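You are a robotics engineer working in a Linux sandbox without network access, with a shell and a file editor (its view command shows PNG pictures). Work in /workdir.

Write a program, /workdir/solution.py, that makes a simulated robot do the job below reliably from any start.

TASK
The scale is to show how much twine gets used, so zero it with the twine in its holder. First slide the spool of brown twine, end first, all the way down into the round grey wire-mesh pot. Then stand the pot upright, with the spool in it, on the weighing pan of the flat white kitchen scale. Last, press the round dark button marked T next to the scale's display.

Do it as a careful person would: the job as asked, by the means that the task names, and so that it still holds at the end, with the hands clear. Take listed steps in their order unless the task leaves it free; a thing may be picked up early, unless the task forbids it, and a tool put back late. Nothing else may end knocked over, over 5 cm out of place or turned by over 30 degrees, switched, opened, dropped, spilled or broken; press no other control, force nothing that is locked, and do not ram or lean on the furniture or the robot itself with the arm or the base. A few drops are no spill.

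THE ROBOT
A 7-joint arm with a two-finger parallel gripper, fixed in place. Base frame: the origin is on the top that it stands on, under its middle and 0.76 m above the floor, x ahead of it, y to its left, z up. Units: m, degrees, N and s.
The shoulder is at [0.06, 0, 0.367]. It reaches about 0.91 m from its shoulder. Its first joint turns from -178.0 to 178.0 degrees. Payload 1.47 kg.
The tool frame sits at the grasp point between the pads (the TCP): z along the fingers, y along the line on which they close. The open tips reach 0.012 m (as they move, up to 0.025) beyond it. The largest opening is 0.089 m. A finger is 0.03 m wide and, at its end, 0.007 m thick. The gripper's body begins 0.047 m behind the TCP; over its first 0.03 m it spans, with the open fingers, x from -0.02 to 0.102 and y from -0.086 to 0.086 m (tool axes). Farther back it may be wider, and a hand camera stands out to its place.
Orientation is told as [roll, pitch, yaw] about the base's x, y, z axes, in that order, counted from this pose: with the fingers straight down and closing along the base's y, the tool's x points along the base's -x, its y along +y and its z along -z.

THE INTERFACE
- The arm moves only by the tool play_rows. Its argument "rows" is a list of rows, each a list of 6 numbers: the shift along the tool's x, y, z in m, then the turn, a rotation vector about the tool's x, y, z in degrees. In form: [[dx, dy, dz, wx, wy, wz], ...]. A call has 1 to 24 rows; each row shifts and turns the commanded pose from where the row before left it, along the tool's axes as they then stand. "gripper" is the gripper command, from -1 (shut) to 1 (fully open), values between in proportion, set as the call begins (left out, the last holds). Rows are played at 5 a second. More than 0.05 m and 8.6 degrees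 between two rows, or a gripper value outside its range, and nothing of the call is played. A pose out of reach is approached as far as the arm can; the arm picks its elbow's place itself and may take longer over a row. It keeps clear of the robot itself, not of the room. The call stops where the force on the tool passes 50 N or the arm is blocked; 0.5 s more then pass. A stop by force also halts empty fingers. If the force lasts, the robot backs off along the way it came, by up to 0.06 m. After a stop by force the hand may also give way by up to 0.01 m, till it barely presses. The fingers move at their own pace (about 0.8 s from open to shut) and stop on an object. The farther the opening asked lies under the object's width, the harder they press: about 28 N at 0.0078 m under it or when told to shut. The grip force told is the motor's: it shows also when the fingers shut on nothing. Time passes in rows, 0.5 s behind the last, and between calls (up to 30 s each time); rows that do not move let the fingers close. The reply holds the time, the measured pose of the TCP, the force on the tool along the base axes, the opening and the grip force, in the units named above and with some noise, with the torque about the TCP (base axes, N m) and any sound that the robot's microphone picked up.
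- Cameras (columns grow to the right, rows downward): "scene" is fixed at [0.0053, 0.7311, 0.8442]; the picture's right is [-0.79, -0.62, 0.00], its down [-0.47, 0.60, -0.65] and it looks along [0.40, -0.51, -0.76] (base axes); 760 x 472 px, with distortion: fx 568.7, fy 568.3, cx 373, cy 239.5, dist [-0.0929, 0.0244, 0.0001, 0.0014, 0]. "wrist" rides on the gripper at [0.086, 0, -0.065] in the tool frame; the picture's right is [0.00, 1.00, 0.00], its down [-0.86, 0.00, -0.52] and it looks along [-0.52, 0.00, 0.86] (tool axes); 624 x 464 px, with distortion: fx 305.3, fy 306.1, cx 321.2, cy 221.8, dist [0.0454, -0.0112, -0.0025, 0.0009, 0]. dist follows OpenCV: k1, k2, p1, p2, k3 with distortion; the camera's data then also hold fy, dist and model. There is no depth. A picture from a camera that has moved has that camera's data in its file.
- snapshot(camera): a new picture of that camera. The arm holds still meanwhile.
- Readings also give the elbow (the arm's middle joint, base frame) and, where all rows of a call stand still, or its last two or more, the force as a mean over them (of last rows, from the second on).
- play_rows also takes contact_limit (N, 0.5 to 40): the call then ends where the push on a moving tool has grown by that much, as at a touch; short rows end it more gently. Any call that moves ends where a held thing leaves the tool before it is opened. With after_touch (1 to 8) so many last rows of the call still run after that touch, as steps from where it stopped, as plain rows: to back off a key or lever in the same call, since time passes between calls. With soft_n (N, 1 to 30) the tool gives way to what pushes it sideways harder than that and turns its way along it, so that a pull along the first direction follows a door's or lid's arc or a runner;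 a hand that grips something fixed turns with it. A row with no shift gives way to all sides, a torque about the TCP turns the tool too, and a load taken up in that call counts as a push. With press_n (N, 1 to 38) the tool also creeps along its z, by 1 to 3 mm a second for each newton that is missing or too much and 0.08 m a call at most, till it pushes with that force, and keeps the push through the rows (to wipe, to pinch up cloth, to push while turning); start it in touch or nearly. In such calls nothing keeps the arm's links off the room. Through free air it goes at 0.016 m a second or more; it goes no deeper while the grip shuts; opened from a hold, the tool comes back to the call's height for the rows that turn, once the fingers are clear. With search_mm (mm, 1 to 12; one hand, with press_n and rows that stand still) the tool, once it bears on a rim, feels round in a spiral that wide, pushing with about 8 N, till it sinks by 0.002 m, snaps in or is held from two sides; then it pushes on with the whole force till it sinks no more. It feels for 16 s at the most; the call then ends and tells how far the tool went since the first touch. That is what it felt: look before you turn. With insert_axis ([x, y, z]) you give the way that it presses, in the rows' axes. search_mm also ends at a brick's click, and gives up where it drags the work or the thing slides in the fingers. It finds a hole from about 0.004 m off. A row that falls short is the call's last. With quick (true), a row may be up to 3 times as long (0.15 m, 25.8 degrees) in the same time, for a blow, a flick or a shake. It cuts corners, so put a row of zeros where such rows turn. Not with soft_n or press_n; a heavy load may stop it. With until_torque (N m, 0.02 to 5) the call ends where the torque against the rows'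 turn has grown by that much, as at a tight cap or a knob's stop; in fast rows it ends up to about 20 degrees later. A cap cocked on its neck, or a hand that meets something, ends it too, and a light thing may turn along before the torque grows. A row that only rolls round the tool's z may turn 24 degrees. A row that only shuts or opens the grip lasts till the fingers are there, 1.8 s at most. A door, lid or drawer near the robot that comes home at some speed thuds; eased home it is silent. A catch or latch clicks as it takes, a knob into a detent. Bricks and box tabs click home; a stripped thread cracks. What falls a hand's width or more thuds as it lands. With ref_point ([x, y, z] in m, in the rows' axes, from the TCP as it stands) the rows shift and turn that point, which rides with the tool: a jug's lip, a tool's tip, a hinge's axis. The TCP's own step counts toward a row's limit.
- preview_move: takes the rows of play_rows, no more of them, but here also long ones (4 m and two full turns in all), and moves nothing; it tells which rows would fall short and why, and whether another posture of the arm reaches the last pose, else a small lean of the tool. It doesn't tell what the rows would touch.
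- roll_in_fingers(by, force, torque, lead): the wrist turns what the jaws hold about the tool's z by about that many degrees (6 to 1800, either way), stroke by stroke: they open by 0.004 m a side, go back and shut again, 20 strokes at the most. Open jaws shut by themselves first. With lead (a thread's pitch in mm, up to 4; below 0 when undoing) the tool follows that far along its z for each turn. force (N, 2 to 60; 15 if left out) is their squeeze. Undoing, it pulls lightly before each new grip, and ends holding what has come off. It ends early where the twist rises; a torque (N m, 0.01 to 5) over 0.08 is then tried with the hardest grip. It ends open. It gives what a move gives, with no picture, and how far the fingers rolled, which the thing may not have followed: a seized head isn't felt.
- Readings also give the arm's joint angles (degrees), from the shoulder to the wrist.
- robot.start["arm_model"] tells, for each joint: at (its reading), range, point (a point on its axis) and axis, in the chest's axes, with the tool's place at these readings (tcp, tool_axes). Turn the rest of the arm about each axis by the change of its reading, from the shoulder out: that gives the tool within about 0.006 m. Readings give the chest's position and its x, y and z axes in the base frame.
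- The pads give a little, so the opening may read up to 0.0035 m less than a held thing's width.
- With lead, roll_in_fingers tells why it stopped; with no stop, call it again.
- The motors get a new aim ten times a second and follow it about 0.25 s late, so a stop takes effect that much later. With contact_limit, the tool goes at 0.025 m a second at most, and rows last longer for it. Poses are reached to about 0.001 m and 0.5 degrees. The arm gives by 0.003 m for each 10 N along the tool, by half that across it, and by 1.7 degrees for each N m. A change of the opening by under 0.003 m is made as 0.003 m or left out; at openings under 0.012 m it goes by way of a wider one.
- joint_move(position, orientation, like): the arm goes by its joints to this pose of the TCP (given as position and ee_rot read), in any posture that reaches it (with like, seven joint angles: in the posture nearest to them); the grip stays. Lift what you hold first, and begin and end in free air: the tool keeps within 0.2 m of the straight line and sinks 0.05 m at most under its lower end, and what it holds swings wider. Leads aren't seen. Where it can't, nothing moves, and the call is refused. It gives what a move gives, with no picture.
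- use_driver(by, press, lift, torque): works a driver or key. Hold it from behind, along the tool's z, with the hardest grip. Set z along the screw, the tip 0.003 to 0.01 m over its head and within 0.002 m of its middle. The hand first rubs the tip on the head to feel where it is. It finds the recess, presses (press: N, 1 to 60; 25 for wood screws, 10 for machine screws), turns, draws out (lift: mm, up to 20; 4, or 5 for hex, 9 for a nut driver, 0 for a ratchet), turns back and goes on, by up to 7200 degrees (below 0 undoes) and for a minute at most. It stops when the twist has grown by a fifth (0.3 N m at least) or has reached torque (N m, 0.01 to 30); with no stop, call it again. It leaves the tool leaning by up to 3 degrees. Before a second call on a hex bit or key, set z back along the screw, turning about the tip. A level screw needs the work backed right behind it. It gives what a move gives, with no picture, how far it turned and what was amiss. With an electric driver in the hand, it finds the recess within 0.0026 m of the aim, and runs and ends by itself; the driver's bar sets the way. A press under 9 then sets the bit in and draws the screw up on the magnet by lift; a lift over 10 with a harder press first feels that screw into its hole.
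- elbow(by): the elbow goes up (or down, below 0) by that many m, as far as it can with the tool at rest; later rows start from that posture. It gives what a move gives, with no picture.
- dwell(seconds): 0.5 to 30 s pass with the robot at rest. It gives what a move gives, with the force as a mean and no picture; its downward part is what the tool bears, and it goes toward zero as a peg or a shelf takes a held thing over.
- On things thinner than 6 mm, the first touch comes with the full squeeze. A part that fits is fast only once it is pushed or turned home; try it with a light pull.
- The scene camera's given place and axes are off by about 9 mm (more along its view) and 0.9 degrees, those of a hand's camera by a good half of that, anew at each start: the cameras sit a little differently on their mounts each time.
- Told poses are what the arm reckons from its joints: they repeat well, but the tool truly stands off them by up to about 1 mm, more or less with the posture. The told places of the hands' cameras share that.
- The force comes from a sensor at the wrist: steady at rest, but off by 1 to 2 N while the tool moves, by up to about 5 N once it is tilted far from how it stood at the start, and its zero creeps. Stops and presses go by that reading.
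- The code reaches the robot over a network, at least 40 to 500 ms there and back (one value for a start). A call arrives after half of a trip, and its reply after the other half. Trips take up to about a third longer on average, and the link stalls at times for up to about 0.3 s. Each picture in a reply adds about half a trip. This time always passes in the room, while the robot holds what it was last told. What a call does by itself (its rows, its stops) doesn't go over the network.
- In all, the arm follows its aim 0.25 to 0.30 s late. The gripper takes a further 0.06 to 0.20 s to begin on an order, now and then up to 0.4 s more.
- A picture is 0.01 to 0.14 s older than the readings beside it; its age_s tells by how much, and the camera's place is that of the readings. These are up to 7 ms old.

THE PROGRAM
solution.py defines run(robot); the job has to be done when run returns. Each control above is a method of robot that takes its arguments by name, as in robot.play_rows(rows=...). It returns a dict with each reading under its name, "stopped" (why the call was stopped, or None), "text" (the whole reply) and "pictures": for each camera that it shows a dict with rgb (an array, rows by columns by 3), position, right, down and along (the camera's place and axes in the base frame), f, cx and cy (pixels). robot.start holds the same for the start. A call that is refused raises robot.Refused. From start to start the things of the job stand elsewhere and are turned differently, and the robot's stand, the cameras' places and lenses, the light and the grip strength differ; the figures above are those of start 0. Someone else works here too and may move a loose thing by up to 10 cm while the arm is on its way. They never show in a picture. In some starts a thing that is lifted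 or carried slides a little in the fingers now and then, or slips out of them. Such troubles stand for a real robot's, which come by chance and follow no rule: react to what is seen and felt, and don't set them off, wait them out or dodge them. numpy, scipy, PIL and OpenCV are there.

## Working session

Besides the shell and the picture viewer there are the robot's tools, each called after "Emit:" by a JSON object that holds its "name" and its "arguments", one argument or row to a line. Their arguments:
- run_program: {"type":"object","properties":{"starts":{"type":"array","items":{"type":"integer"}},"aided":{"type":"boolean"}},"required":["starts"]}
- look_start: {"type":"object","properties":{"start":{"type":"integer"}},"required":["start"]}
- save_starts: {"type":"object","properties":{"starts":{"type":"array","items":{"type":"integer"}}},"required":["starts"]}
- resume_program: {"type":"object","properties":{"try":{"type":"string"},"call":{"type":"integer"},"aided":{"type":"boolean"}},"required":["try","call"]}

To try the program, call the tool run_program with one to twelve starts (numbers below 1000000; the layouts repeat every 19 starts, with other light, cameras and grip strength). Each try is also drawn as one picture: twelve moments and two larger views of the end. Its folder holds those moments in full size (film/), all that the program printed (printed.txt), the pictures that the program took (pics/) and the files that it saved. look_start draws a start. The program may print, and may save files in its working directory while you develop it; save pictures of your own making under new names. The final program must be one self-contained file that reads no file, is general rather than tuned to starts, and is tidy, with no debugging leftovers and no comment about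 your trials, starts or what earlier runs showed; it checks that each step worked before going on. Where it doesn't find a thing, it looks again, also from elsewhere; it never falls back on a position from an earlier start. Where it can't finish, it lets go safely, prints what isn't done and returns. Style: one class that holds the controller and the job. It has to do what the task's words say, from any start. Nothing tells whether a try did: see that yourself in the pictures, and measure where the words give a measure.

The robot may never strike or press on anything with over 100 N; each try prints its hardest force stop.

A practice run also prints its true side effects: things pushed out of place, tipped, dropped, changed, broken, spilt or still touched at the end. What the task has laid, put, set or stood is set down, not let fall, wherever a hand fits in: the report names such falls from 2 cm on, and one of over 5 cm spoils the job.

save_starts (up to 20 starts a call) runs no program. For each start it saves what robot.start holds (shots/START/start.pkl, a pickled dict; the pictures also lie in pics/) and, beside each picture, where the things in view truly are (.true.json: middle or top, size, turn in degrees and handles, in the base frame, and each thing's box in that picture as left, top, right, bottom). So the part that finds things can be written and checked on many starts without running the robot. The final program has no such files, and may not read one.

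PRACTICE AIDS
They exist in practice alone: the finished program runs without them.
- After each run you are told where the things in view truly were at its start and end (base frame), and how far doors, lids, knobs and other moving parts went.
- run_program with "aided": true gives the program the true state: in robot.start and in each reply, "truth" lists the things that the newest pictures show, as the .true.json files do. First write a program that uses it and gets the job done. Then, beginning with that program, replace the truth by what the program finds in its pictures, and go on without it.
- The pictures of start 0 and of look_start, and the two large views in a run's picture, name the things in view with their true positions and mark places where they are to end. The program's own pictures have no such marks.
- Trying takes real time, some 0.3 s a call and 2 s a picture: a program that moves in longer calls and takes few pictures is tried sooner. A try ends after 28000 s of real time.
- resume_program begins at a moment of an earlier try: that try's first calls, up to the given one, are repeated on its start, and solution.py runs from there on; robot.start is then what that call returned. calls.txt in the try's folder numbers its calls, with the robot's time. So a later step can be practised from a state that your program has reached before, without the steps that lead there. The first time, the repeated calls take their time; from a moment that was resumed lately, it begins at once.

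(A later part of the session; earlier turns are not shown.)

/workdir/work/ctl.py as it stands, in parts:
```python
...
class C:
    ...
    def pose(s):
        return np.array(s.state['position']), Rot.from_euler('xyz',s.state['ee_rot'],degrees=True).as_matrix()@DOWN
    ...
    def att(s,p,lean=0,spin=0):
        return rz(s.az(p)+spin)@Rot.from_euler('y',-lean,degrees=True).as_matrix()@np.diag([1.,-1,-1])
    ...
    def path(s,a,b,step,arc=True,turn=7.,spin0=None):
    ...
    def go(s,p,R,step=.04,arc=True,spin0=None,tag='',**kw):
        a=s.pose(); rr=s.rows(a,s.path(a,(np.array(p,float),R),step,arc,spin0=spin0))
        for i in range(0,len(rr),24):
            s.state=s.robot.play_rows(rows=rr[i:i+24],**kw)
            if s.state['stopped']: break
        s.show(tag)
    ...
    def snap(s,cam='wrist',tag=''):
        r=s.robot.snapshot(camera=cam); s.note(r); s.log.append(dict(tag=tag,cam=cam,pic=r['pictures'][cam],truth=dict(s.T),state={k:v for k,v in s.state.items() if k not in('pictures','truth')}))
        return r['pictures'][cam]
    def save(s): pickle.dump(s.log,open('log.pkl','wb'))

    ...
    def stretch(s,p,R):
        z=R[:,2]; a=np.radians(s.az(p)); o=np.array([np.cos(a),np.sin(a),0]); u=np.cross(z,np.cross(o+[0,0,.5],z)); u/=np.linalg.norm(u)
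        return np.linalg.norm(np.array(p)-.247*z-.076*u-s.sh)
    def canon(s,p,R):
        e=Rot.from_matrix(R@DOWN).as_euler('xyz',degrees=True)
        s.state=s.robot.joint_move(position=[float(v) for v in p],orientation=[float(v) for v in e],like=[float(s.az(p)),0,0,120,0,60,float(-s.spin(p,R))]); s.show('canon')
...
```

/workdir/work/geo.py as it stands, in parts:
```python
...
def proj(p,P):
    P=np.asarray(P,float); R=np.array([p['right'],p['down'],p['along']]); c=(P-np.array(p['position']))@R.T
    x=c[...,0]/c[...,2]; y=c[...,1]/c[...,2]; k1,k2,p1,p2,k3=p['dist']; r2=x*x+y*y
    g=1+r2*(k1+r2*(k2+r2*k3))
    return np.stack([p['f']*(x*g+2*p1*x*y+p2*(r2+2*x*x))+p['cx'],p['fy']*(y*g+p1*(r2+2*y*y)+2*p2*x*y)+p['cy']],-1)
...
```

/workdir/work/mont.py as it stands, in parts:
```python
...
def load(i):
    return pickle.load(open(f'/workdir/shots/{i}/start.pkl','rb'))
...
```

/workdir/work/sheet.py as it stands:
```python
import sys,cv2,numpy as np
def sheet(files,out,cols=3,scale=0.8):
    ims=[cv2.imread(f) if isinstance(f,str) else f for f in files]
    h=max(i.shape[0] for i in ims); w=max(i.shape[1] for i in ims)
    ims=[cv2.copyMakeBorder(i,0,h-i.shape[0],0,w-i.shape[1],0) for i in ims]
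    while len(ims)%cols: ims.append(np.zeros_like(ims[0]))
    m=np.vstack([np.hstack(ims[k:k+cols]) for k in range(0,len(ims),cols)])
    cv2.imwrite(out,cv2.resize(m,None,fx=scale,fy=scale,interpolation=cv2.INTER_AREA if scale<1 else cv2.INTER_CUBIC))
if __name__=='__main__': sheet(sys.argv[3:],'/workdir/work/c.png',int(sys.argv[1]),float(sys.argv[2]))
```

```bash
cd /workdir; cat > work/o.sh <<'E'
sed -e "s/\['joints allow a turn about the tool's z of[^]]*\]\"*[, ]*//; s/\[\"joints allow[^]]*\]\"[, ]*//; s/None \[*\]//; s/'size': [^]]*], //g; s/, 'box': [^]]*]//g; s/the force on the tool changed by as much.*/CONTACT/; s/, /,/g" $1 | cut -c1-${2:-215}
E
bash work/o.sh runs/004_start1/out.txt | grep -v "w 0.088.* 0\.[01] q.*xx" | sed 's/ q \[[^]]*\]//' | tail -n +8; echo; bash work/o.sh runs/004_start4/out.txt | head -24
```

```text
grip 14.5 [0.3144,-0.211,0.1306] [0.2,0.3,140.1] F [-1.7,-0.2,10.6] w 0.0289 19.6 
grip 17.3 [0.3142,-0.2108,0.1306] [0.0,0.0,140.2] F [0.0,0.1,-0.1] w 0.0888 0.1 
 18.5 [0.3123,-0.2081,0.1158] [0.0,-0.1,140.2] F [0.0,-0.1,0.0] w 0.0888 0.0 
grip 20.4 [0.3122,-0.2081,0.116] [0.0,0.0,140.6] F [-0.1,0.0,0.1] w 0.0648 19.8 
grip 22.4 [0.3122,-0.2081,0.116] [0.0,0.0,140.6] F [0.0,0.0,-0.1] w 0.0888 0.0 
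 23.6 [0.3129,-0.2092,0.1167] [0.0,0.0,140.6] F [0.1,0.1,-0.2] w 0.0888 0.0 
grip 25.8 [0.3131,-0.2088,0.1167] [0.0,0.0,140.2] F [0.1,0.0,0.1] w 0.0648 19.8 
grip 27.8 [0.3131,-0.2088,0.1167] [0.0,0.0,140.2] F [0.2,0.2,0.0] w 0.0888 0.0 
 29.1 [0.3125,-0.2088,0.1133] [0.0,0.1,140.7] F [0.1,0.0,0.1] w 0.0888 0.0 
grip 31.2 [0.3124,-0.2088,0.1134] [0.0,0.1,140.7] F [0.1,0.0,0.4] w 0.0648 20.0 
grip 33.3 [0.3124,-0.2088,0.1133] [0.0,0.1,140.7] F [0.2,0.0,0.1] w 0.0888 0.0 
 34.5 [0.3134,-0.2092,0.1086] [0.0,0.0,140.2] F [0.1,-0.1,-0.1] w 0.0888 0.0 
grip 36.5 [0.3134,-0.2094,0.109] [0.0,0.1,140.1] F [-0.1,-0.1,0.1] w 0.0648 20.1 
grip 38.5 [0.3134,-0.2094,0.1089] [0.0,0.1,140.1] F [0.0,-0.1,-0.1] w 0.0888 0.0 
 39.7 [0.3132,-0.2084,0.1033] [0.2,-0.4,140.7] F [0.3,0.1,0.0] w 0.0888 0.0 
dwell 41.6 [0.3131,-0.2084,0.1034] [0.2,-0.4,140.6] F [0.4,0.0,-0.1] w 0.0888 0.0 
grip 43.9 [0.313,-0.2086,0.1035] [0.2,-0.3,140.6] F [0.2,-0.1,0.2] w 0.0648 19.7 
 47.8 [0.3118,-0.2094,0.2257] [0.0,0.2,140.6] F [0.1,0.0,-1.9] w 0.0648 19.7 
dwell 49.8 [0.312,-0.2093,0.2258] [0.0,0.3,140.6] F [0.1,-0.1,-1.8] w 0.0648 20.0 
{'name': 'cord spool','centre': [0.312,-0.209,0.178],'yaw': 174.0,'tilt': 1,'foot_top_z': [0.122,0.235]}
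over pot 53.4 [0.4291,-0.3255,0.2253] [0.0,-0.3,138.4] F [0.0,-0.3,-1.3] w 0.0648 19.2 
{'name': 'cord spool','centre': [0.428,-0.324,0.177],'yaw': 172.0,'tilt': 0,'foot_top_z': [0.121,0.234]} {'name': 'pen pot','centre': [0.429,-0.325,0.049],'yaw': -62.0,'tilt': 0,'foot_top_z': [0.0,0.098]}
insert 59.7 [0.4295,-0.3251,0.1184] [0.0,0.3,138.6] F [0.1,-0.1,-1.4] w 0.0648 19.2 stopped in row 24: CONTACT
{'name': 'cord spool','centre': [0.429,-0.325,0.071],'yaw': 172.0,'tilt': 1,'foot_top_z': [0.015,0.128]} {'name': 'pen pot','centre': [0.431,-0.326,0.049],'yaw': -61.0,'tilt': 0,'foot_top_z': [0.0,0.098]}
grip 62.4 [0.429,-0.3251,0.118] [0.1,0.1,138.6] F [-0.1,-0.2,0.0] w 0.0888 0.1 
{'name': 'cord spool','centre': [0.429,-0.325,0.06],'yaw': 172.0,'tilt': 0,'foot_top_z': [0.004,0.116]} {'name': 'pen pot','centre': [0.431,-0.326,0.049],'yaw': -61.0,'tilt': 0,'foot_top_z': [0.0,0.098]}
 65.0 [0.429,-0.3249,0.1802] [0.1,0.1,138.6] F [0.0,-0.2,-0.1] w 0.0888 0.1 
lean 0 0.4189550213623303
 66.2 [0.4308,-0.3265,0.1505] [-0.4,-0.1,138.6] F [0.1,-0.2,-0.2] w 0.0888 0.1 
 70.5 [0.431,-0.3259,0.0845] [0.1,0.1,139.1] F [0.0,-0.1,0.0] w 0.0888 0.0 
dwell 72.4 [0.4309,-0.3255,0.0844] [0.1,0.1,139.1] F [0.2,-0.3,0.1] w 0.0888 0.1 
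grip 74.3 [0.4309,-0.3256,0.0845] [0.1,0.1,139.1] F [0.6,-0.3,0.3] w 0.0788 20.2 
 76.9 [0.4311,-0.3262,0.1249] [0.1,-0.1,138.6] F [0.0,0.0,-3.1] w 0.0788 19.3 
dwell 78.8 [0.4311,-0.3263,0.1247] [0.1,-0.1,138.6] F [0.0,-0.1,-2.9] w 0.0788 20.2 
 81.1 [0.4713,-0.3963,0.1348] [-0.2,0.1,135.9] F [0.0,-2.0,12.8] w 0.0081 6.2 stopped in row 5: the held thing left the tool; the commanded pose is now the measured one ['stopp
{'name': 'cord spool','centre': [0.45,-0.374,0.06],'yaw': 173.0,'tilt': 0,'foot_top_z': [0.004,0.116]} {'name': 'pen pot','centre': [0.447,-0.375,0.049],'yaw': -89.0,'tilt': 0,'foot_top_z': [0.0,0.098]}
 83.3 [0.4733,-0.396,0.1339] [-0.5,0.0,136.0] F [0.1,-0.5,0.7] w 0.0 15.2 stopped in row 3: CONTACT
dwell 85.3 [0.4732,-0.3956,0.1338] [-0.5,0.0,136.0] F [-0.1,-0.2,0.2] w 0.0 15.1 
grip 87.9 [0.4736,-0.3955,0.1341] [-0.5,-0.1,136.0] F [0.0,-0.3,-0.1] w 0.0888 0.1 
 90.8 [0.5122,-0.4867,0.2199] [0.1,0.2,132.8] F [0.1,-0.1,-0.1] w 0.0888 0.1 
lean 25
 93.5 [0.4422,-0.5471,0.2257] [-0.4,25.0,124.8] F [0.1,-0.2,0.1] w 0.0888 0.1 
grip 96.5 [0.4413,-0.5472,0.225] [-0.3,24.9,124.8] F [0.0,0.1,0.3] w 0.0 16.6 
 98.5 [0.4673,-0.5854,0.0946] [0.1,25.0,124.9] F [0.1,-0.1,0.1] w 0.0 16.3 
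 100.5 [0.4802,-0.6038,0.0602] [0.1,25.0,124.9] F [-0.1,-0.3,0.3] w 0.0 16.0 
 105.0 [0.4799,-0.6031,0.0478] [0.1,25.0,124.9] F [0.3,-0.1,1.7] w 0.0 13.8 stopped in row 15: CONTACT
dwell 106.4 [0.4799,-0.6031,0.0478] [0.1,25.0,124.9] F [0.5,-0.3,1.8] w 0.0 14.1 
{'name': 'kitchen scale tare button','centre': [0.478,-0.6,0.018],'handles': [[0.478,-0.6,0.019]],'moves': 'slides','axis': [0.0,0.0,-1.0],'now': 0.0011,'shut_open': [0.0,0.002]}
 108.4 [0.4801,-0.6013,0.0581] [0.1,24.9,124.9] F [0.2,-0.2,0.0] w 0.0 16.3 
 112.5 [0.4792,-0.6034,0.0478] [0.1,25.0,124.9] F [0.0,0.1,2.1] w 0.0 14.2 stopped in row 15: CONTACT
dwell 114.0 [0.4792,-0.6034,0.0477] [0.1,25.0,124.9] F [-0.1,-0.1,2.1] w 0.0 13.8 
{'name': 'kitchen scale tare button','centre': [0.478,-0.6,0.018],'handles': [[0.478,-0.6,0.019]],'moves': 'slides','axis': [0.0,0.0,-1.0],'now': 0.0013,'shut_open': [0.0,0.002]}
 115.9 [0.4793,-0.6017,0.0581] [0.1,25.0,124.9] F [0.0,-0.3,0.2] w 0.0 16.3 
 120.2 [0.4801,-0.6031,0.0476] [0.1,25.1,124.9] F [0.2,-0.3,2.0] w 0.0 14.0 stopped in row 17: CONTACT
dwell 121.7 [0.4801,-0.6031,0.0476] [0.1,25.1,124.9] F [0.4,-0.6,2.2] w 0.0 14.1 
{'name': 'kitchen scale tare button','centre': [0.478,-0.6,0.018],'handles': [[0.478,-0.6,0.019]],'moves': 'slides','axis': [0.0,0.0,-1.0],'now': 0.0014,'shut_open': [0.0,0.002]}
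 123.7 [0.4791,-0.6019,0.0591] [0.1,25.1,124.9] F [-0.1,-0.3,0.7] w 0.0 16.0 
 125.8 [0.441,-0.5472,0.2241] [-0.3,25.2,124.7] F [-0.1,-0.1,0.4] w 0.0 16.1 

start 0.0 [0.4805,-0.0203,0.3187] [0.0,0.0,-0.1] F [0.0,0.0,0.0] w 0.0887 0.1 q [-94.3,45.7,108.1,124.4,-44.1,77.8,-147.5] 
 0.8 [0.48,-0.0205,0.3298] [0.0,0.0,0.0] F [0.0,0.0,-0.1] w 0.0887 0.0 q [-94.6,45.7,109.5,123.3,-43.3,79.3,-147.8] 
canon 5.4 [0.4796,-0.0206,0.3295] [0.2,0.0,177.3] F [0.0,-0.1,0.0] w 0.0887 0.0 q [-3.4,-9.3,0.6,126.6,-0.1,62.8,0.0] 
lean -15
above 7.5 [0.2521,0.048,0.2499] [-0.3,-15.0,-166.4] F [0.4,0.0,-0.2] w 0.0887 0.0 q [6.6,-38.7,6.9,161.3,4.2,72.3,-3.9] 
above 8.9 [0.2575,0.048,0.1598] [0.2,-15.3,-166.1] F [-0.3,-0.4,0.0] w 0.0887 0.0 q [6.2,-22.1,8.7,167.9,4.0,49.4,-3.1] 
 11.9 [0.2576,0.0487,0.1023] [0.0,-14.7,-166.0] F [0.0,0.0,-0.1] w 0.0887 0.1 q [5.2,-7.1,9.4,169.6,2.4,32.2,-1.9] 
dwell 13.5 [0.2577,0.0487,0.1024] [0.0,-14.7,-166.5] F [0.1,0.2,-0.1] w 0.0887 0.1 q [5.2,-7.1,9.3,169.6,2.6,32.2,-1.6] 
grip 15.5 [0.2578,0.0487,0.1023] [0.0,-14.7,-166.5] F [0.1,0.1,-0.1] w 0.0 22.8 q [5.2,-7.1,9.3,169.6,2.6,32.1,-1.6] 
 18.0 [0.2564,0.0479,0.2253] [0.2,-14.7,-166.0] F [0.2,0.1,0.0] w 0.0 22.6 q [6.8,-35.0,7.4,163.6,3.9,66.0,-3.8] 
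dwell 19.6 [0.2564,0.0479,0.2252] [0.2,-14.9,-166.1] F [0.1,0.1,-0.1] w 0.0 23.1 q [6.8,-34.9,7.4,163.5,3.9,66.1,-3.7] 
{'name': 'cord spool','centre': [0.208,-0.026,0.033],'yaw': 150.0,'tilt': 90,'foot_top_z': [-0.001,0.066]}
over pot 24.8 [0.6367,-0.0524,0.2244] [-0.2,-14.9,174.9] F [-0.3,0.1,0.4] w 0.0 22.5 q [-5.0,39.4,-0.4,76.1,0.5,79.4,-0.4] 
{'name': 'cord spool','centre': [0.208,-0.026,0.033],'yaw': 150.0,'tilt': 90,'foot_top_z': [-0.001,0.066]} {'name': 'pen pot','centre': [0.631,-0.052,0.049],'yaw': -118.0,'tilt': 0,'foot_top_z': [0.0,0.098]}
insert 31.2 [0.637,-0.0519,0.1003] [0.2,-15.2,174.8] F [0.3,0.2,0.0] w 0.0 22.9 q [-4.7,49.6,-0.5,79.9,0.3,65.6,-0.1] 
{'name': 'cord spool','centre': [0.208,-0.026,0.033],'yaw': 150.0,'tilt': 90,'foot_top_z': [-0.001,0.066]} {'name': 'pen pot','centre': [0.631,-0.052,0.049],'yaw': -118.0,'tilt': 0,'foot_top_z': [0.0,0.098]}
grip 37.3 [0.6371,-0.0517,0.1003] [0.1,-15.2,174.9] F [0.6,0.8,2.6] w 0.0912 0.0 q [-4.7,49.7,-0.5,79.8,0.3,65.7,-0.1] 
{'name': 'cord spool','centre': [0.208,-0.026,0.033],'yaw': 150.0,'tilt': 90,'foot_top_z': [-0.001,0.066]} {'name': 'pen pot','centre': [0.64,-0.051,0.049],'yaw': -111.0,'tilt': 0,'foot_top_z': [0.0,0.098]}
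 38.9 [0.6297,-0.0521,0.1792] [0.2,-15.1,174.8] F [0.1,0.2,-0.1] w 0.0887 0.0 q [-4.7,41.0,-0.7,81.2,0.2,72.9,-0.2] 
lean 20 0.43219564935466953
 40.7 [0.6418,-0.051,0.1508] [-0.2,20.0,174.9] F [-0.2,0.0,0.0] w 0.0887 0.0 q [-4.8,26.9,-0.2,120.7,1.1,12.3,-0.9] 
 44.1 [0.6398,-0.051,0.0843] [-0.3,19.9,174.9] F [-0.1,0.0,0.1] w 0.0887 0.1 q [-5.1,36.4,0.2,119.5,1.3,4.2,-1.1] 
dwell 45.7 [0.6397,-0.0511,0.0844] [-0.2,19.9,174.9] F [-0.1,0.0,-0.1] w 0.0887 0.1 q [-5.1,36.4,0.2,119.6,1.3,4.2,-1.1] 
grip 47.3 [0.6392,-0.0508,0.0845] [0.0,20.2,174.9] F [0.1,-0.1,0.2] w 0.0771 28.1 q [-4.6,36.3,-0.3,119.9,1.2,3.7,-0.9] 
```

View /workdir/runs/004_start4/film.png

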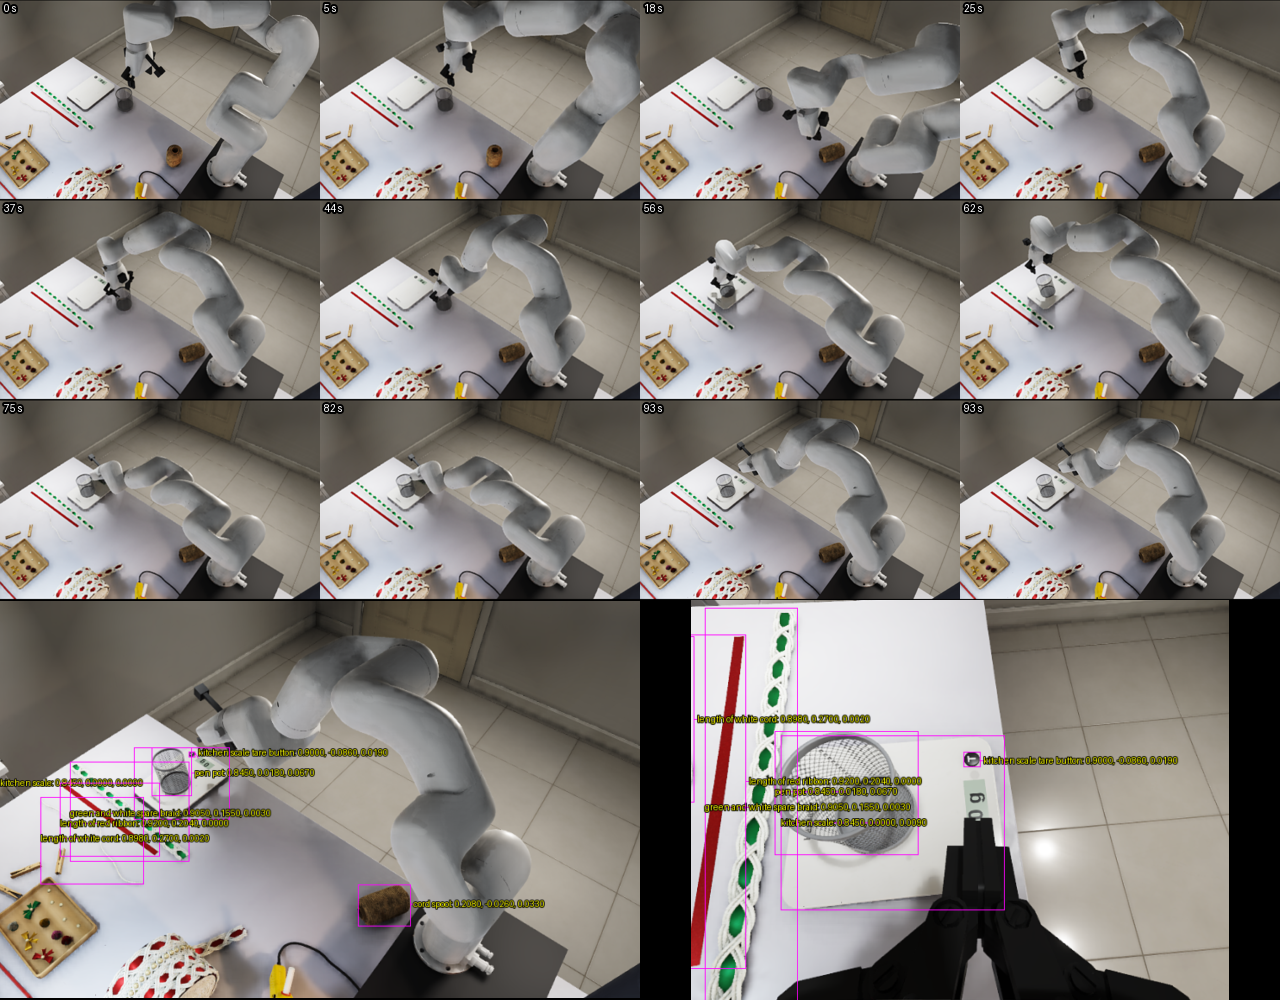

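```bash
cd /workdir; bash work/o.sh runs/004_start4/out.txt | tail -n +25 | sed 's/ q \[[^]]*\]//' | grep -v "^dwell" | cut -c1-150; cat > work/a.py <<'E'
import sys,pickle; sys.path.insert(0,'work')
from sheet import *
L=pickle.load(open('runs/004_start4/log.pkl','rb'))
for e in L[:3]: print(e['tag'],e['state']['t'],e['truth']['cord spool'])
M=pickle.load(open('runs/004_start1/log.pkl','rb'))
print([e['tag'] for e in L],[e['tag'] for e in M])
sel=[L[0],L[1],L[10],L[13],M[3],M[4],M[5],M[7],M[8],L[9],L[12],L[14]]
sheet([e['pic']['rgb'][:,:,::-1].copy() for e in sel],'work/c.png',4,.62)
E
python3 work/a.py
```

```text
 49.1 [0.6394,-0.0512,0.1246] [0.0,20.1,174.9] F [0.0,0.0,-1.1] w 0.0771 27.8 
 53.7 [0.8456,0.0184,0.1248] [-0.1,19.9,-178.7] F [0.2,-0.2,-0.9] w 0.0771 27.2 
{'name': 'cord spool','centre': [0.208,-0.026,0.033],'yaw': 150.0,'tilt': 90,'foot_top_z': [-0.001,0.066]} {'name': 'pen pot','centre': [0.846,0.018,0
 56.5 [0.8459,0.0182,0.1025] [0.0,20.2,-178.7] F [0.2,0.0,0.1] w 0.0771 27.7 stopped in row 10: CONTACT
grip 59.5 [0.8445,0.0186,0.1023] [0.0,20.2,-178.8] F [0.1,-0.1,0.1] w 0.0887 0.1 
 61.7 [0.8289,0.0173,0.2167] [0.0,20.0,-178.8] F [-0.2,-0.1,-0.3] w 0.0887 0.0 
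lean 50
 64.4 [0.7696,-0.0726,0.1819] [0.3,49.9,174.6] F [-0.2,-0.2,0.0] w 0.0887 0.1 
grip 67.3 [0.7694,-0.0724,0.1827] [0.3,49.9,174.6] F [-0.2,-0.2,0.0] w 0.0 22.7 
 69.5 [0.8528,-0.0822,0.0805] [-0.3,50.0,174.2] F [-0.2,-0.1,0.1] w 0.0 22.8 
 71.5 [0.8902,-0.0852,0.0568] [0.1,50.0,173.9] F [-0.2,-0.2,0.1] w 0.0 22.7 
 75.3 [0.8915,-0.0853,0.0457] [0.1,50.0,174.4] F [0.2,-0.2,1.9] w 0.0 22.4 stopped in row 15: CONTACT
{'name': 'kitchen scale tare button','centre': [0.9,-0.086,0.019],'handles': [[0.9,-0.086,0.02]],'moves': 'slides','axis': [0.0,0.0,-1.0],'now': 0.000
 78.1 [0.8912,-0.0844,0.058] [0.1,49.9,174.4] F [-0.3,-0.1,0.0] w 0.0 23.3 
 82.0 [0.8908,-0.0845,0.0458] [0.1,49.9,173.9] F [-0.8,-0.2,2.0] w 0.0 22.0 stopped in row 17: CONTACT
{'name': 'kitchen scale tare button','centre': [0.9,-0.086,0.019],'handles': [[0.9,-0.086,0.02]],'moves': 'slides','axis': [0.0,0.0,-1.0],'now': 0.000
 84.2 [0.8904,-0.0852,0.0578] [-0.4,50.3,174.0] F [-0.2,-0.2,0.0] w 0.0 22.3 
 88.4 [0.8915,-0.0853,0.0447] [0.1,50.3,174.4] F [0.0,-0.2,3.5] w 0.0 21.7 None ['heard: click']
{'name': 'kitchen scale tare button','centre': [0.9,-0.086,0.017],'handles': [[0.9,-0.086,0.019]],'moves': 'slides','axis': [0.0,0.0,-1.0],'now': 0.00
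 90.5 [0.8903,-0.0849,0.0542] [0.1,49.6,173.9] F [-0.2,-0.1,0.3] w 0.0 23.2 
 92.3 [0.7695,-0.0731,0.1818] [0.2,50.1,174.4] F [-0.2,-0.2,0.2] w 0.0 22.8 
spool 7.5 {'name': 'cord spool', 'centre': [0.252, 0.047, 0.056], 'size': [0.065, 0.064, 0.112], 'yaw': -124.0, 'tilt': 0, 'foot_top_z': [0.0, 0.112]}
spool 8.9 {'name': 'cord spool', 'centre': [0.231, 0.013, 0.06], 'size': [0.065, 0.064, 0.112], 'yaw': -123.0, 'tilt': 37, 'foot_top_z': [-0.005, 0.126]}
held 15.5 {'name': 'cord spool', 'centre': [0.208, -0.026, 0.033], 'size': [0.065, 0.064, 0.112], 'yaw': 150.0, 'tilt': 90, 'foot_top_z': [-0.001, 0.066]}
['spool', 'spool', 'held', 'held', 'held over pot', 'inserted', 'released', 'filled', 'pot held', 'over pan', 'placed', 'button', 'button', 'button', 'pressed', 'pressed', 'pressed', 'button', ''] ['spool', 'spool', 'held', 'held', 'held over pot', 'inserted', 'released', 'filled', 'pot held', 'over pan', 'placed', 'button', 'button', 'button', 'pressed', 'pressed', 'pressed', 'button', '']
```

View /workdir/work/c.png

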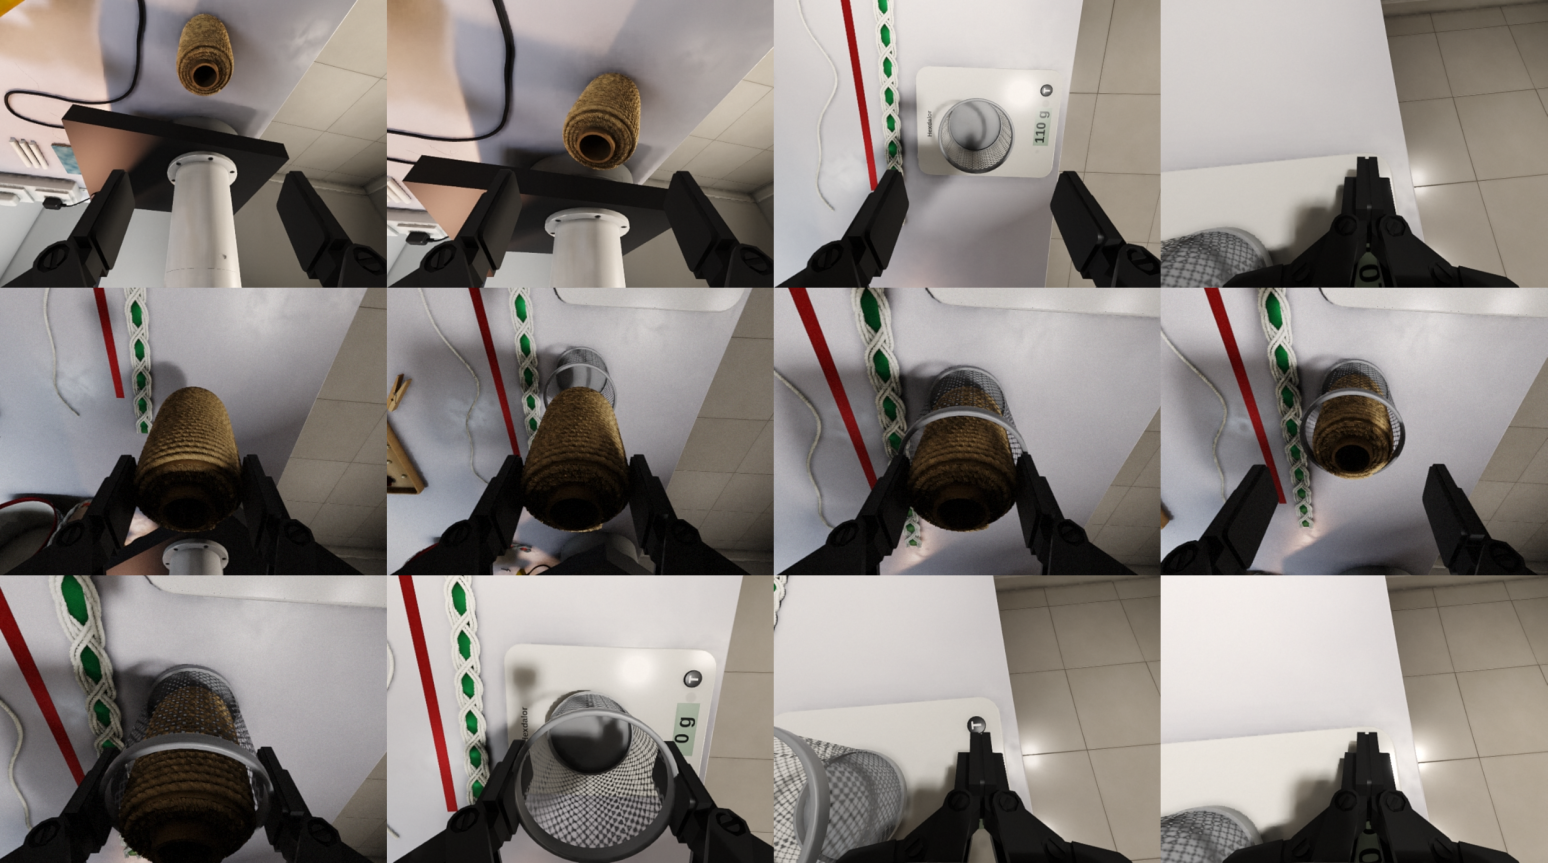

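Emit:
{"name": "save_starts", "arguments": {
  "starts": [19,20,21,22,23,24,25,26,27,28,29,30,31,32,33,34,35,36,37]
}}

```text
shots/19: start.pkl, pics/000_scene.true.json, pics/000_wrist.true.json
shots/20: start.pkl, pics/000_scene.true.json, pics/000_wrist.true.json
shots/21: start.pkl, pics/000_scene.true.json, pics/000_wrist.true.json
shots/22: start.pkl, pics/000_scene.true.json, pics/000_wrist.true.json
shots/23: start.pkl, pics/000_scene.true.json, pics/000_wrist.true.json
shots/24: start.pkl, pics/000_scene.true.json, pics/000_wrist.true.json
shots/25: start.pkl, pics/000_scene.true.json, pics/000_wrist.true.json
shots/26: start.pkl, pics/000_scene.true.json, pics/000_wrist.true.json
shots/27: start.pkl, pics/000_scene.true.json, pics/000_wrist.true.json
shots/28: start.pkl, pics/000_scene.true.json, pics/000_wrist.true.json
shots/29: start.pkl, pics/000_scene.true.json, pics/000_wrist.true.json
shots/30: start.pkl, pics/000_scene.true.json, pics/000_wrist.true.json
shots/31: start.pkl, pics/000_scene.true.json, pics/000_wrist.true.json
shots/32: start.pkl, pics/000_scene.true.json, pics/000_wrist.true.json
shots/33: start.pkl, pics/000_scene.true.json, pics/000_wrist.true.json
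shots/34: start.pkl, pics/000_scene.true.json, pics/000_wrist.true.json
shots/35: start.pkl, pics/000_scene.true.json, pics/000_wrist.true.json
shots/36: start.pkl, pics/000_scene.true.json, pics/000_wrist.true.json
shots/37: start.pkl, pics/000_scene.true.json, pics/000_wrist.true.json
```

Emit:
{"name": "save_starts", "arguments": {
  "starts": [38,39,40,41,42,43,44,45,46,47,48,49,50,51,52,53,54,55,56]
}}

```text
shots/38: start.pkl, pics/000_scene.true.json, pics/000_wrist.true.json
shots/39: start.pkl, pics/000_scene.true.json, pics/000_wrist.true.json
shots/40: start.pkl, pics/000_scene.true.json, pics/000_wrist.true.json
shots/41: start.pkl, pics/000_scene.true.json, pics/000_wrist.true.json
shots/42: start.pkl, pics/000_scene.true.json, pics/000_wrist.true.json
shots/43: start.pkl, pics/000_scene.true.json, pics/000_wrist.true.json
shots/44: start.pkl, pics/000_scene.true.json, pics/000_wrist.true.json
shots/45: start.pkl, pics/000_scene.true.json, pics/000_wrist.true.json
shots/46: start.pkl, pics/000_scene.true.json, pics/000_wrist.true.json
shots/47: start.pkl, pics/000_scene.true.json, pics/000_wrist.true.json
shots/48: start.pkl, pics/000_scene.true.json, pics/000_wrist.true.json
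shots/49: start.pkl, pics/000_scene.true.json, pics/000_wrist.true.json
shots/50: start.pkl, pics/000_scene.true.json, pics/000_wrist.true.json
shots/51: start.pkl, pics/000_scene.true.json, pics/000_wrist.true.json
shots/52: start.pkl, pics/000_scene.true.json, pics/000_wrist.true.json
shots/53: start.pkl, pics/000_scene.true.json, pics/000_wrist.true.json
shots/54: start.pkl, pics/000_scene.true.json, pics/000_wrist.true.json
shots/55: start.pkl, pics/000_scene.true.json, pics/000_wrist.true.json
shots/56: start.pkl, pics/000_scene.true.json, pics/000_wrist.true.json
```

```bash
cd /workdir; cp work/ctl.py solution.py; cat >> solution.py <<'E'
def run(robot):
    c=C(robot)
    p,R=c.pose(); c.go([p[0],p[1],.33],R)
    p,R=c.pose(); c.canon(p,c.att(p))
    g=lambda n,k='centre': np.array(c.T[n][k],float)
    at=lambda p,z: np.array([p[0],p[1],z])
    def hover(q,spin=0,back=.16,low=.23):
        for l in sorted(range(-30,55,5),key=lambda l:abs(l-5)):
            R=c.att(q,l,spin); p=at(q,.08)-back*R[:,2]; p[2]=max(p[2],low)
            if .2<c.stretch(p,R)<.62: return p,R
    pan=g('kitchen scale pan','top')
    for s in (0,-70,70):
        c.go(*hover(g('pen pot'),s)); c.snap(tag='pot')
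    c.go(*hover(g('pen pot'),0,.07,.15)); c.snap(tag='pot near')
    c.go(*hover(g('pen pot')))
    c.go(*hover(pan)); c.snap(tag='scale')
    c.go(*hover(g('cord spool'))); c.snap(tag='spool')
    c.go(*hover(g('cord spool'),0,.085,.16)); c.snap(tag='spool near')
    c.go(*hover(g('cord spool'))); c.snap(tag='spool'); c.snap('scene')
    c.save()
E
```

```text
(no output)
```

Emit:
{"name": "run_program", "arguments": {
  "starts": [0,2,3,5,10,18],
  "aided": true
}}

```text
start 0: the program ran to its end; ended at 31 s after 20 calls; force stops 0; side effects: none; picture: runs/007_start0/film.png
truly, at the start (base frame, m): cord spool middle [0.212, 0.221, 0.056], turned -154.0 degrees; pen pot middle [0.379, 0.479, 0.049], turned 74.0 degrees; kitchen scale pan top [0.535, 0.56, 0.018], turned 45.0 degrees; kitchen scale tare button middle [0.647, 0.525, 0.019], slid to -0.0 (shut 0.0, open 0.002)
truly, at the end (base frame, m): cord spool middle [0.212, 0.221, 0.056], turned -154.0 degrees; pen pot middle [0.379, 0.479, 0.049], turned 74.0 degrees; kitchen scale pan top [0.535, 0.56, 0.018], turned 45.0 degrees; kitchen scale tare button middle [0.647, 0.525, 0.019], slid to -0.0 (shut 0.0, open 0.002); green and white spare braid middle [0.318, 0.537, 0.003], its own corners [[0.505, 0.704, 0.003], [0.485, 0.724, 0.003], [0.132, 0.37, 0.003], [0.151, 0.351, 0.003]], 100% lying open; red and white braid middle [-0.153, 0.359, 0.087], its own corners [[-0.073, 0.212, 0.003], [-0.047, 0.223, 0.003], [-0.204, 0.44, 0.03], [-0.223, 0.419, 0.029]], 63% lying open; length of red ribbon middle [0.294, 0.583, 0.0], its own corners [[0.432, 0.728, 0.0], [0.422, 0.737, 0.0], [0.157, 0.437, 0.0], [0.167, 0.428, 0.0]], 100% lying open
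truly, parts that move: kitchen scale tare button slides from 0 (shut) to 2 (open) mm: -0 at the start, -0 to -0 on the way, -0 at the end; peg jaw turns from 0 (shut) to 14 (open) degrees: -0 at the start, -0 to -0 on the way, -0 at the end; peg jaw turns from 0 (shut) to 14 (open) degrees: -0 at the start, -0 to -0 on the way, -0 at the end; peg jaw turns from 0 (shut) to 14 (open) degrees: -0 at the start, -0 to -0 on the way, -0 at the end

start 2: the program ran to its end; ended at 34 s after 20 calls; force stops 0; side effects: none; picture: runs/007_start2/film.png
truly, at the start (base frame, m): cord spool middle [0.34, -0.078, 0.056], turned -141.0 degrees; pen pot middle [0.405, 0.034, 0.049], turned -115.0 degrees; kitchen scale pan top [0.669, 0.018, 0.018], turned 0.0 degrees; kitchen scale tare button middle [0.724, -0.086, 0.019], slid to -0.0 (shut 0.0, open 0.002)
truly, at the end (base frame, m): cord spool middle [0.34, -0.078, 0.056], turned -141.0 degrees; pen pot middle [0.487, 0.001, 0.049], turned -116.0 degrees; kitchen scale pan top [0.669, 0.018, 0.018], turned 0.0 degrees; kitchen scale tare button middle [0.724, -0.086, 0.019], slid to -0.0 (shut 0.0, open 0.002); green and white spare braid middle [0.505, 0.155, 0.003], its own corners [[0.755, 0.141, 0.003], [0.755, 0.169, 0.003], [0.255, 0.169, 0.003], [0.255, 0.141, 0.003]], 100% lying open; length of red ribbon middle [0.52, 0.204, 0.0], its own corners [[0.72, 0.21, 0.0], [0.719, 0.223, 0.0], [0.32, 0.198, 0.0], [0.321, 0.185, 0.0]], 100% lying open; kitchen scale middle [0.669, 0.0, 0.009], turned 0.0 degrees
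truly, parts that move: kitchen scale tare button slides from 0 (shut) to 2 (open) mm: -0 at the start, -0 to -0 on the way, -0 at the end

start 3: the program ran to its end; ended at 30 s after 20 calls; force stops 0; side effects: none; picture: runs/007_start3/film.png
truly, at the start (base frame, m): cord spool middle [0.255, -0.187, 0.056], turned -79.0 degrees; pen pot middle [0.24, -0.354, 0.049], turned -52.0 degrees; kitchen scale pan top [0.473, -0.447, 0.018], turned -45.0 degrees; kitchen scale tare button middle [0.438, -0.559, 0.019], slid to -0.0 (shut 0.0, open 0.002); red and white braid middle [0.429, 0.082, 0.087], its own corners [[0.283, 0.002, 0.003], [0.294, -0.024, 0.003], [0.511, 0.133, 0.03], [0.49, 0.152, 0.029]], 63% lying open; flat-back pearl middle [0.657, -0.053, 0.006], turned -45.0 degrees; flat-back pearl middle [0.692, -0.071, 0.006], turned -45.0 degrees; ribbon rose middle [0.674, -0.019, 0.01], turned 49.0 degrees; flat-back pearl middle [0.709, -0.109, 0.006], turned -45.0 degrees; ribbon rose middle [0.699, -0.033, 0.01], turned 62.0 degrees; flat-back pearl middle [0.732, -0.116, 0.006], turned -45.0 degrees; ribbon rose middle [0.733, -0.064, 0.01], turned -12.0 degrees; unfinished rope basket middle [0.43, 0.132, 0.089], turned 137.0 degrees; trim tray middle [0.732, -0.06, 0.009], turned -45.0 degrees; flat-back pearl middle [0.747, -0.148, 0.006], turned -45.0 degrees; clothes peg middle [0.736, -0.23, 0.005], turned 95.0 degrees
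truly, at the end (base frame, m): cord spool middle [0.255, -0.187, 0.056], turned -79.0 degrees; pen pot middle [0.24, -0.354, 0.049], turned -52.0 degrees; kitchen scale pan top [0.473, -0.447, 0.018], turned -45.0 degrees; kitchen scale tare button middle [0.438, -0.559, 0.019], slid to -0.0 (shut 0.0, open 0.002); red and white braid middle [0.429, 0.082, 0.087], its own corners [[0.283, 0.002, 0.003], [0.294, -0.024, 0.003], [0.511, 0.133, 0.03], [0.49, 0.152, 0.029]], 63% lying open; loaded glue stick middle [0.211, 0.168, 0.113], slid to 0.0 (shut 0.0, open 0.1); unfinished rope basket middle [0.43, 0.132, 0.089], turned 137.0 degrees; cord offcut middle [0.255, 0.139, 0.002], turned -45.0 degrees; cord offcut middle [0.266, 0.147, 0.002], turned -45.0 degrees; kitchen scale middle [0.46, -0.459, 0.009], turned -45.0 degrees; glue gun trigger middle [0.235, 0.182, 0.045], turned to -0.0 degrees (shut 0.0, open 22.0); glue gun middle [0.242, 0.189, 0.066], turned -45.0 degrees; feed collar middle [0.23, 0.214, 0.081], slid to -0.0 (shut 0.0, open 0.006)
truly, parts that move: kitchen scale tare button slides from 0 (shut) to 2 (open) mm: -0 at the start, -0 to -0 on the way, -0 at the end; peg jaw turns from 0 (shut) to 14 (open) degrees: -0 at the start, -0 to -0 on the way, -0 at the end; loaded glue stick slides from 0 (shut) to 100 (open) mm: 0 at the start, 0 to 0 on the way, 0 at the end; glue gun trigger turns from 0 (shut) to 22 (open) degrees: -0 at the start, -0 to -0 on the way, -0 at the end; feed collar slides from 0 (shut) to 6 (open) mm: -0 at the start, -0 to -0 on the way, -0 at the end

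start 5: the program ran to its end; ended at 25 s after 20 calls; force stops 0; side effects: none; picture: runs/007_start5/film.png
truly, at the start (base frame, m): cord spool middle [0.429, 0.32, 0.056], turned -62.0 degrees; pen pot middle [0.297, 0.359, 0.049], turned 7.0 degrees; kitchen scale pan top [0.497, 0.522, 0.018], turned 45.0 degrees; kitchen scale tare button middle [0.609, 0.487, 0.019], slid to -0.0 (shut 0.0, open 0.002); kitchen scale middle [0.509, 0.509, 0.009], turned 45.0 degrees; green and white spare braid middle [0.318, 0.537, 0.003], its own corners [[0.505, 0.704, 0.003], [0.485, 0.724, 0.003], [0.132, 0.37, 0.003], [0.151, 0.351, 0.003]], 100% lying open; length of red ribbon middle [0.294, 0.583, 0.0], its own corners [[0.432, 0.728, 0.0], [0.422, 0.737, 0.0], [0.157, 0.437, 0.0], [0.167, 0.428, 0.0]], 100% lying open
truly, at the end (base frame, m): cord spool middle [0.429, 0.32, 0.056], turned -62.0 degrees; pen pot middle [0.343, 0.435, 0.049], turned 7.0 degrees; kitchen scale pan top [0.497, 0.522, 0.018], turned 45.0 degrees; kitchen scale tare button middle [0.609, 0.487, 0.019], slid to -0.0 (shut 0.0, open 0.002); kitchen scale middle [0.509, 0.509, 0.009], turned 45.0 degrees; green and white spare braid middle [0.318, 0.537, 0.003], its own corners [[0.505, 0.704, 0.003], [0.485, 0.724, 0.003], [0.132, 0.37, 0.003], [0.151, 0.351, 0.003]], 100% lying open; length of red ribbon middle [0.294, 0.583, 0.0], its own corners [[0.432, 0.728, 0.0], [0.422, 0.737, 0.0], [0.157, 0.437, 0.0], [0.167, 0.428, 0.0]], 100% lying open; length of white cord middle [0.232, 0.614, 0.002]
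truly, parts that move: kitchen scale tare button slides from 0 (shut) to 2 (open) mm: -0 at the start, -0 to -0 on the way, -0 at the end; peg jaw turns from 0 (shut) to 14 (open) degrees: -0 at the start, -0 to -0 on the way, -0 at the end

start 10: the program ran to its end; ended at 26 s after 20 calls; force stops 0; side effects: none; picture: runs/007_start10/film.png
truly, at the start (base frame, m): cord spool middle [0.232, 0.017, 0.056], turned -49.0 degrees; pen pot middle [0.581, -0.011, 0.049], turned -95.0 degrees; kitchen scale pan top [0.805, 0.018, 0.018], turned 0.0 degrees; kitchen scale tare button middle [0.86, -0.086, 0.019], slid to -0.0 (shut 0.0, open 0.002)
truly, at the end (base frame, m): cord spool middle [0.232, 0.017, 0.056], turned -49.0 degrees; pen pot middle [0.581, -0.011, 0.049], turned -95.0 degrees; kitchen scale pan top [0.805, 0.018, 0.018], turned 0.0 degrees; kitchen scale tare button middle [0.86, -0.086, 0.019], slid to -0.0 (shut 0.0, open 0.002); loaded glue stick middle [0.131, 0.268, 0.113], slid to 0.0 (shut 0.0, open 0.1); glue gun switch middle [0.153, 0.274, 0.079], slid to 0.007 (shut 0.0, open 0.007); glue gun trigger middle [0.137, 0.295, 0.045], turned to -0.0 degrees (shut 0.0, open 22.0); cord offcut middle [0.182, 0.279, 0.002], turned 0.0 degrees; glue gun middle [0.138, 0.305, 0.066], turned 0.0 degrees; feed collar middle [0.112, 0.314, 0.081], slid to -0.0 (shut 0.0, open 0.006); cord offcut middle [0.184, 0.292, 0.002], turned 0.0 degrees; red and white braid middle [0.345, 0.362, 0.087], its own corners [[0.299, 0.202, 0.003], [0.325, 0.191, 0.003], [0.367, 0.455, 0.03], [0.339, 0.454, 0.029]], 63% lying open; unfinished rope basket middle [0.311, 0.397, 0.089], turned -178.0 degrees; cord offcut middle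 [0.132, 0.358, 0.002], turned 0.0 degrees; wire stand middle [0.1, 0.355, 0.005], turned to -0.0 degrees (shut 0.0, open 70.0); ribbon scrap middle [0.139, 0.37, 0.0], its own corners [[0.133, 0.361, 0.0], [0.146, 0.361, 0.0], [0.146, 0.38, 0.0], [0.133, 0.38, 0.0]], 100% lying open
truly, parts that move: kitchen scale tare button slides from 0 (shut) to 2 (open) mm: -0 at the start, -0 to -0 on the way, -0 at the end; loaded glue stick slides from 0 (shut) to 100 (open) mm: 0 at the start, 0 to 0 on the way, 0 at the end; glue gun switch slides from 0 (shut) to 7 (open) mm: 7 at the start, 7 to 7 on the way, 7 at the end; glue gun trigger turns from 0 (shut) to 22 (open) degrees: -0 at the start, -0 to -0 on the way, -0 at the end; feed collar slides from 0 (shut) to 6 (open) mm: -0 at the start, -0 to -0 on the way, -0 at the end; wire stand turns from 0 (shut) to 70 (open) degrees: -0 at the start, -0 to -0 on the way, -0 at the end

start 18: the program ran to its end; ended at 32 s after 21 calls; force stops 0; side effects: none; picture: runs/007_start18/film.png
truly, at the start (base frame, m): cord spool middle [-0.004, -0.184, 0.056], turned -72.0 degrees; pen pot middle [0.209, 0.14, 0.049], turned 143.0 degrees; kitchen scale pan top [0.41, 0.226, 0.018], turned 45.0 degrees; kitchen scale tare button middle [0.523, 0.192, 0.019], slid to -0.0 (shut 0.0, open 0.002); kitchen scale middle [0.423, 0.213, 0.009], turned 45.0 degrees; green and white spare braid middle [0.248, 0.325, 0.003], its own corners [[0.434, 0.492, 0.003], [0.414, 0.512, 0.003], [0.061, 0.158, 0.003], [0.081, 0.139, 0.003]], 100% lying open; length of red ribbon middle [0.224, 0.37, 0.0], its own corners [[0.361, 0.516, 0.0], [0.351, 0.525, 0.0], [0.086, 0.225, 0.0], [0.096, 0.216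, 0.0]], 100% lying open
truly, at the end (base frame, m): cord spool middle [-0.004, -0.184, 0.056], turned -72.0 degrees; pen pot middle [0.282, 0.083, 0.049], turned 143.0 degrees; kitchen scale pan top [0.41, 0.226, 0.018], turned 45.0 degrees; kitchen scale tare button middle [0.523, 0.192, 0.019], slid to -0.0 (shut 0.0, open 0.002); loaded glue stick middle [-0.309, -0.071, 0.113], slid to 0.0 (shut 0.0, open 0.1); glue gun trigger middle [-0.324, -0.048, 0.045], turned to -0.0 degrees (shut 0.0, open 22.0); glue gun middle [-0.33, -0.041, 0.066], turned 45.0 degrees; red and white braid middle [-0.224, 0.146, 0.087], its own corners [[-0.143, 0.0, 0.003], [-0.118, 0.011, 0.003], [-0.275, 0.228, 0.03], [-0.293, 0.207, 0.029]], 63% lying open
truly, parts that move: kitchen scale tare button slides from 0 (shut) to 2 (open) mm: -0 at the start, -0 to -0 on the way, -0 at the end; peg jaw turns from 0 (shut) to 14 (open) degrees: -0 at the start, -0 to -0 on the way, -0 at the end; loaded glue stick slides from 0 (shut) to 100 (open) mm: 0 at the start, 0 to 0 on the way, 0 at the end; glue gun trigger turns from 0 (shut) to 22 (open) degrees: -0 at the start, -0 to -0 on the way, -0 at the end
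```

```bash
cd /workdir
cat > work/a.py <<'E'
import sys,pickle; sys.path.insert(0,'work')
from sheet import *; from geo import *
out=[]
for n in (0,5,10):
    L=pickle.load(open(f'runs/007_start{n}/log.pkl','rb')); e=L[4]; p=e['pic']; b=np.array(e['truth']['kitchen scale tare button']['centre']); y=np.radians(e['truth']['kitchen scale pan']['yaw'])
    u,v=np.meshgrid(np.arange(-.17,.05,.0005),np.arange(.22,-.05,-.0005))
    P=np.stack([b[0]+u*np.cos(y)-v*np.sin(y),b[1]+u*np.sin(y)+v*np.cos(y),0*u+.018],-1); uv=proj(p,P).astype(np.float32)
    o=cv2.remap(p['rgb'][:,:,::-1],uv[...,0],uv[...,1],cv2.INTER_CUBIC); out.append(o)
for n,k in ((0,3),(3,3),(10,6)):
    L=pickle.load(open(f'runs/007_start{n}/log.pkl','rb')); e=L[k]; p=e['pic']; c=proj(p,np.array(e['truth']['pen pot' if k==3 else 'cord spool']['centre'])+[0,0,.03])
    out.append(cv2.resize(cv2.getRectSubPix(p['rgb'][:,:,::-1].copy(),(176,216),tuple(c)),(440,540),interpolation=cv2.INTER_CUBIC))
sheet(out,'work/c.png',3,1)
E
python3 work/a.py
```

```text
(no output)
```

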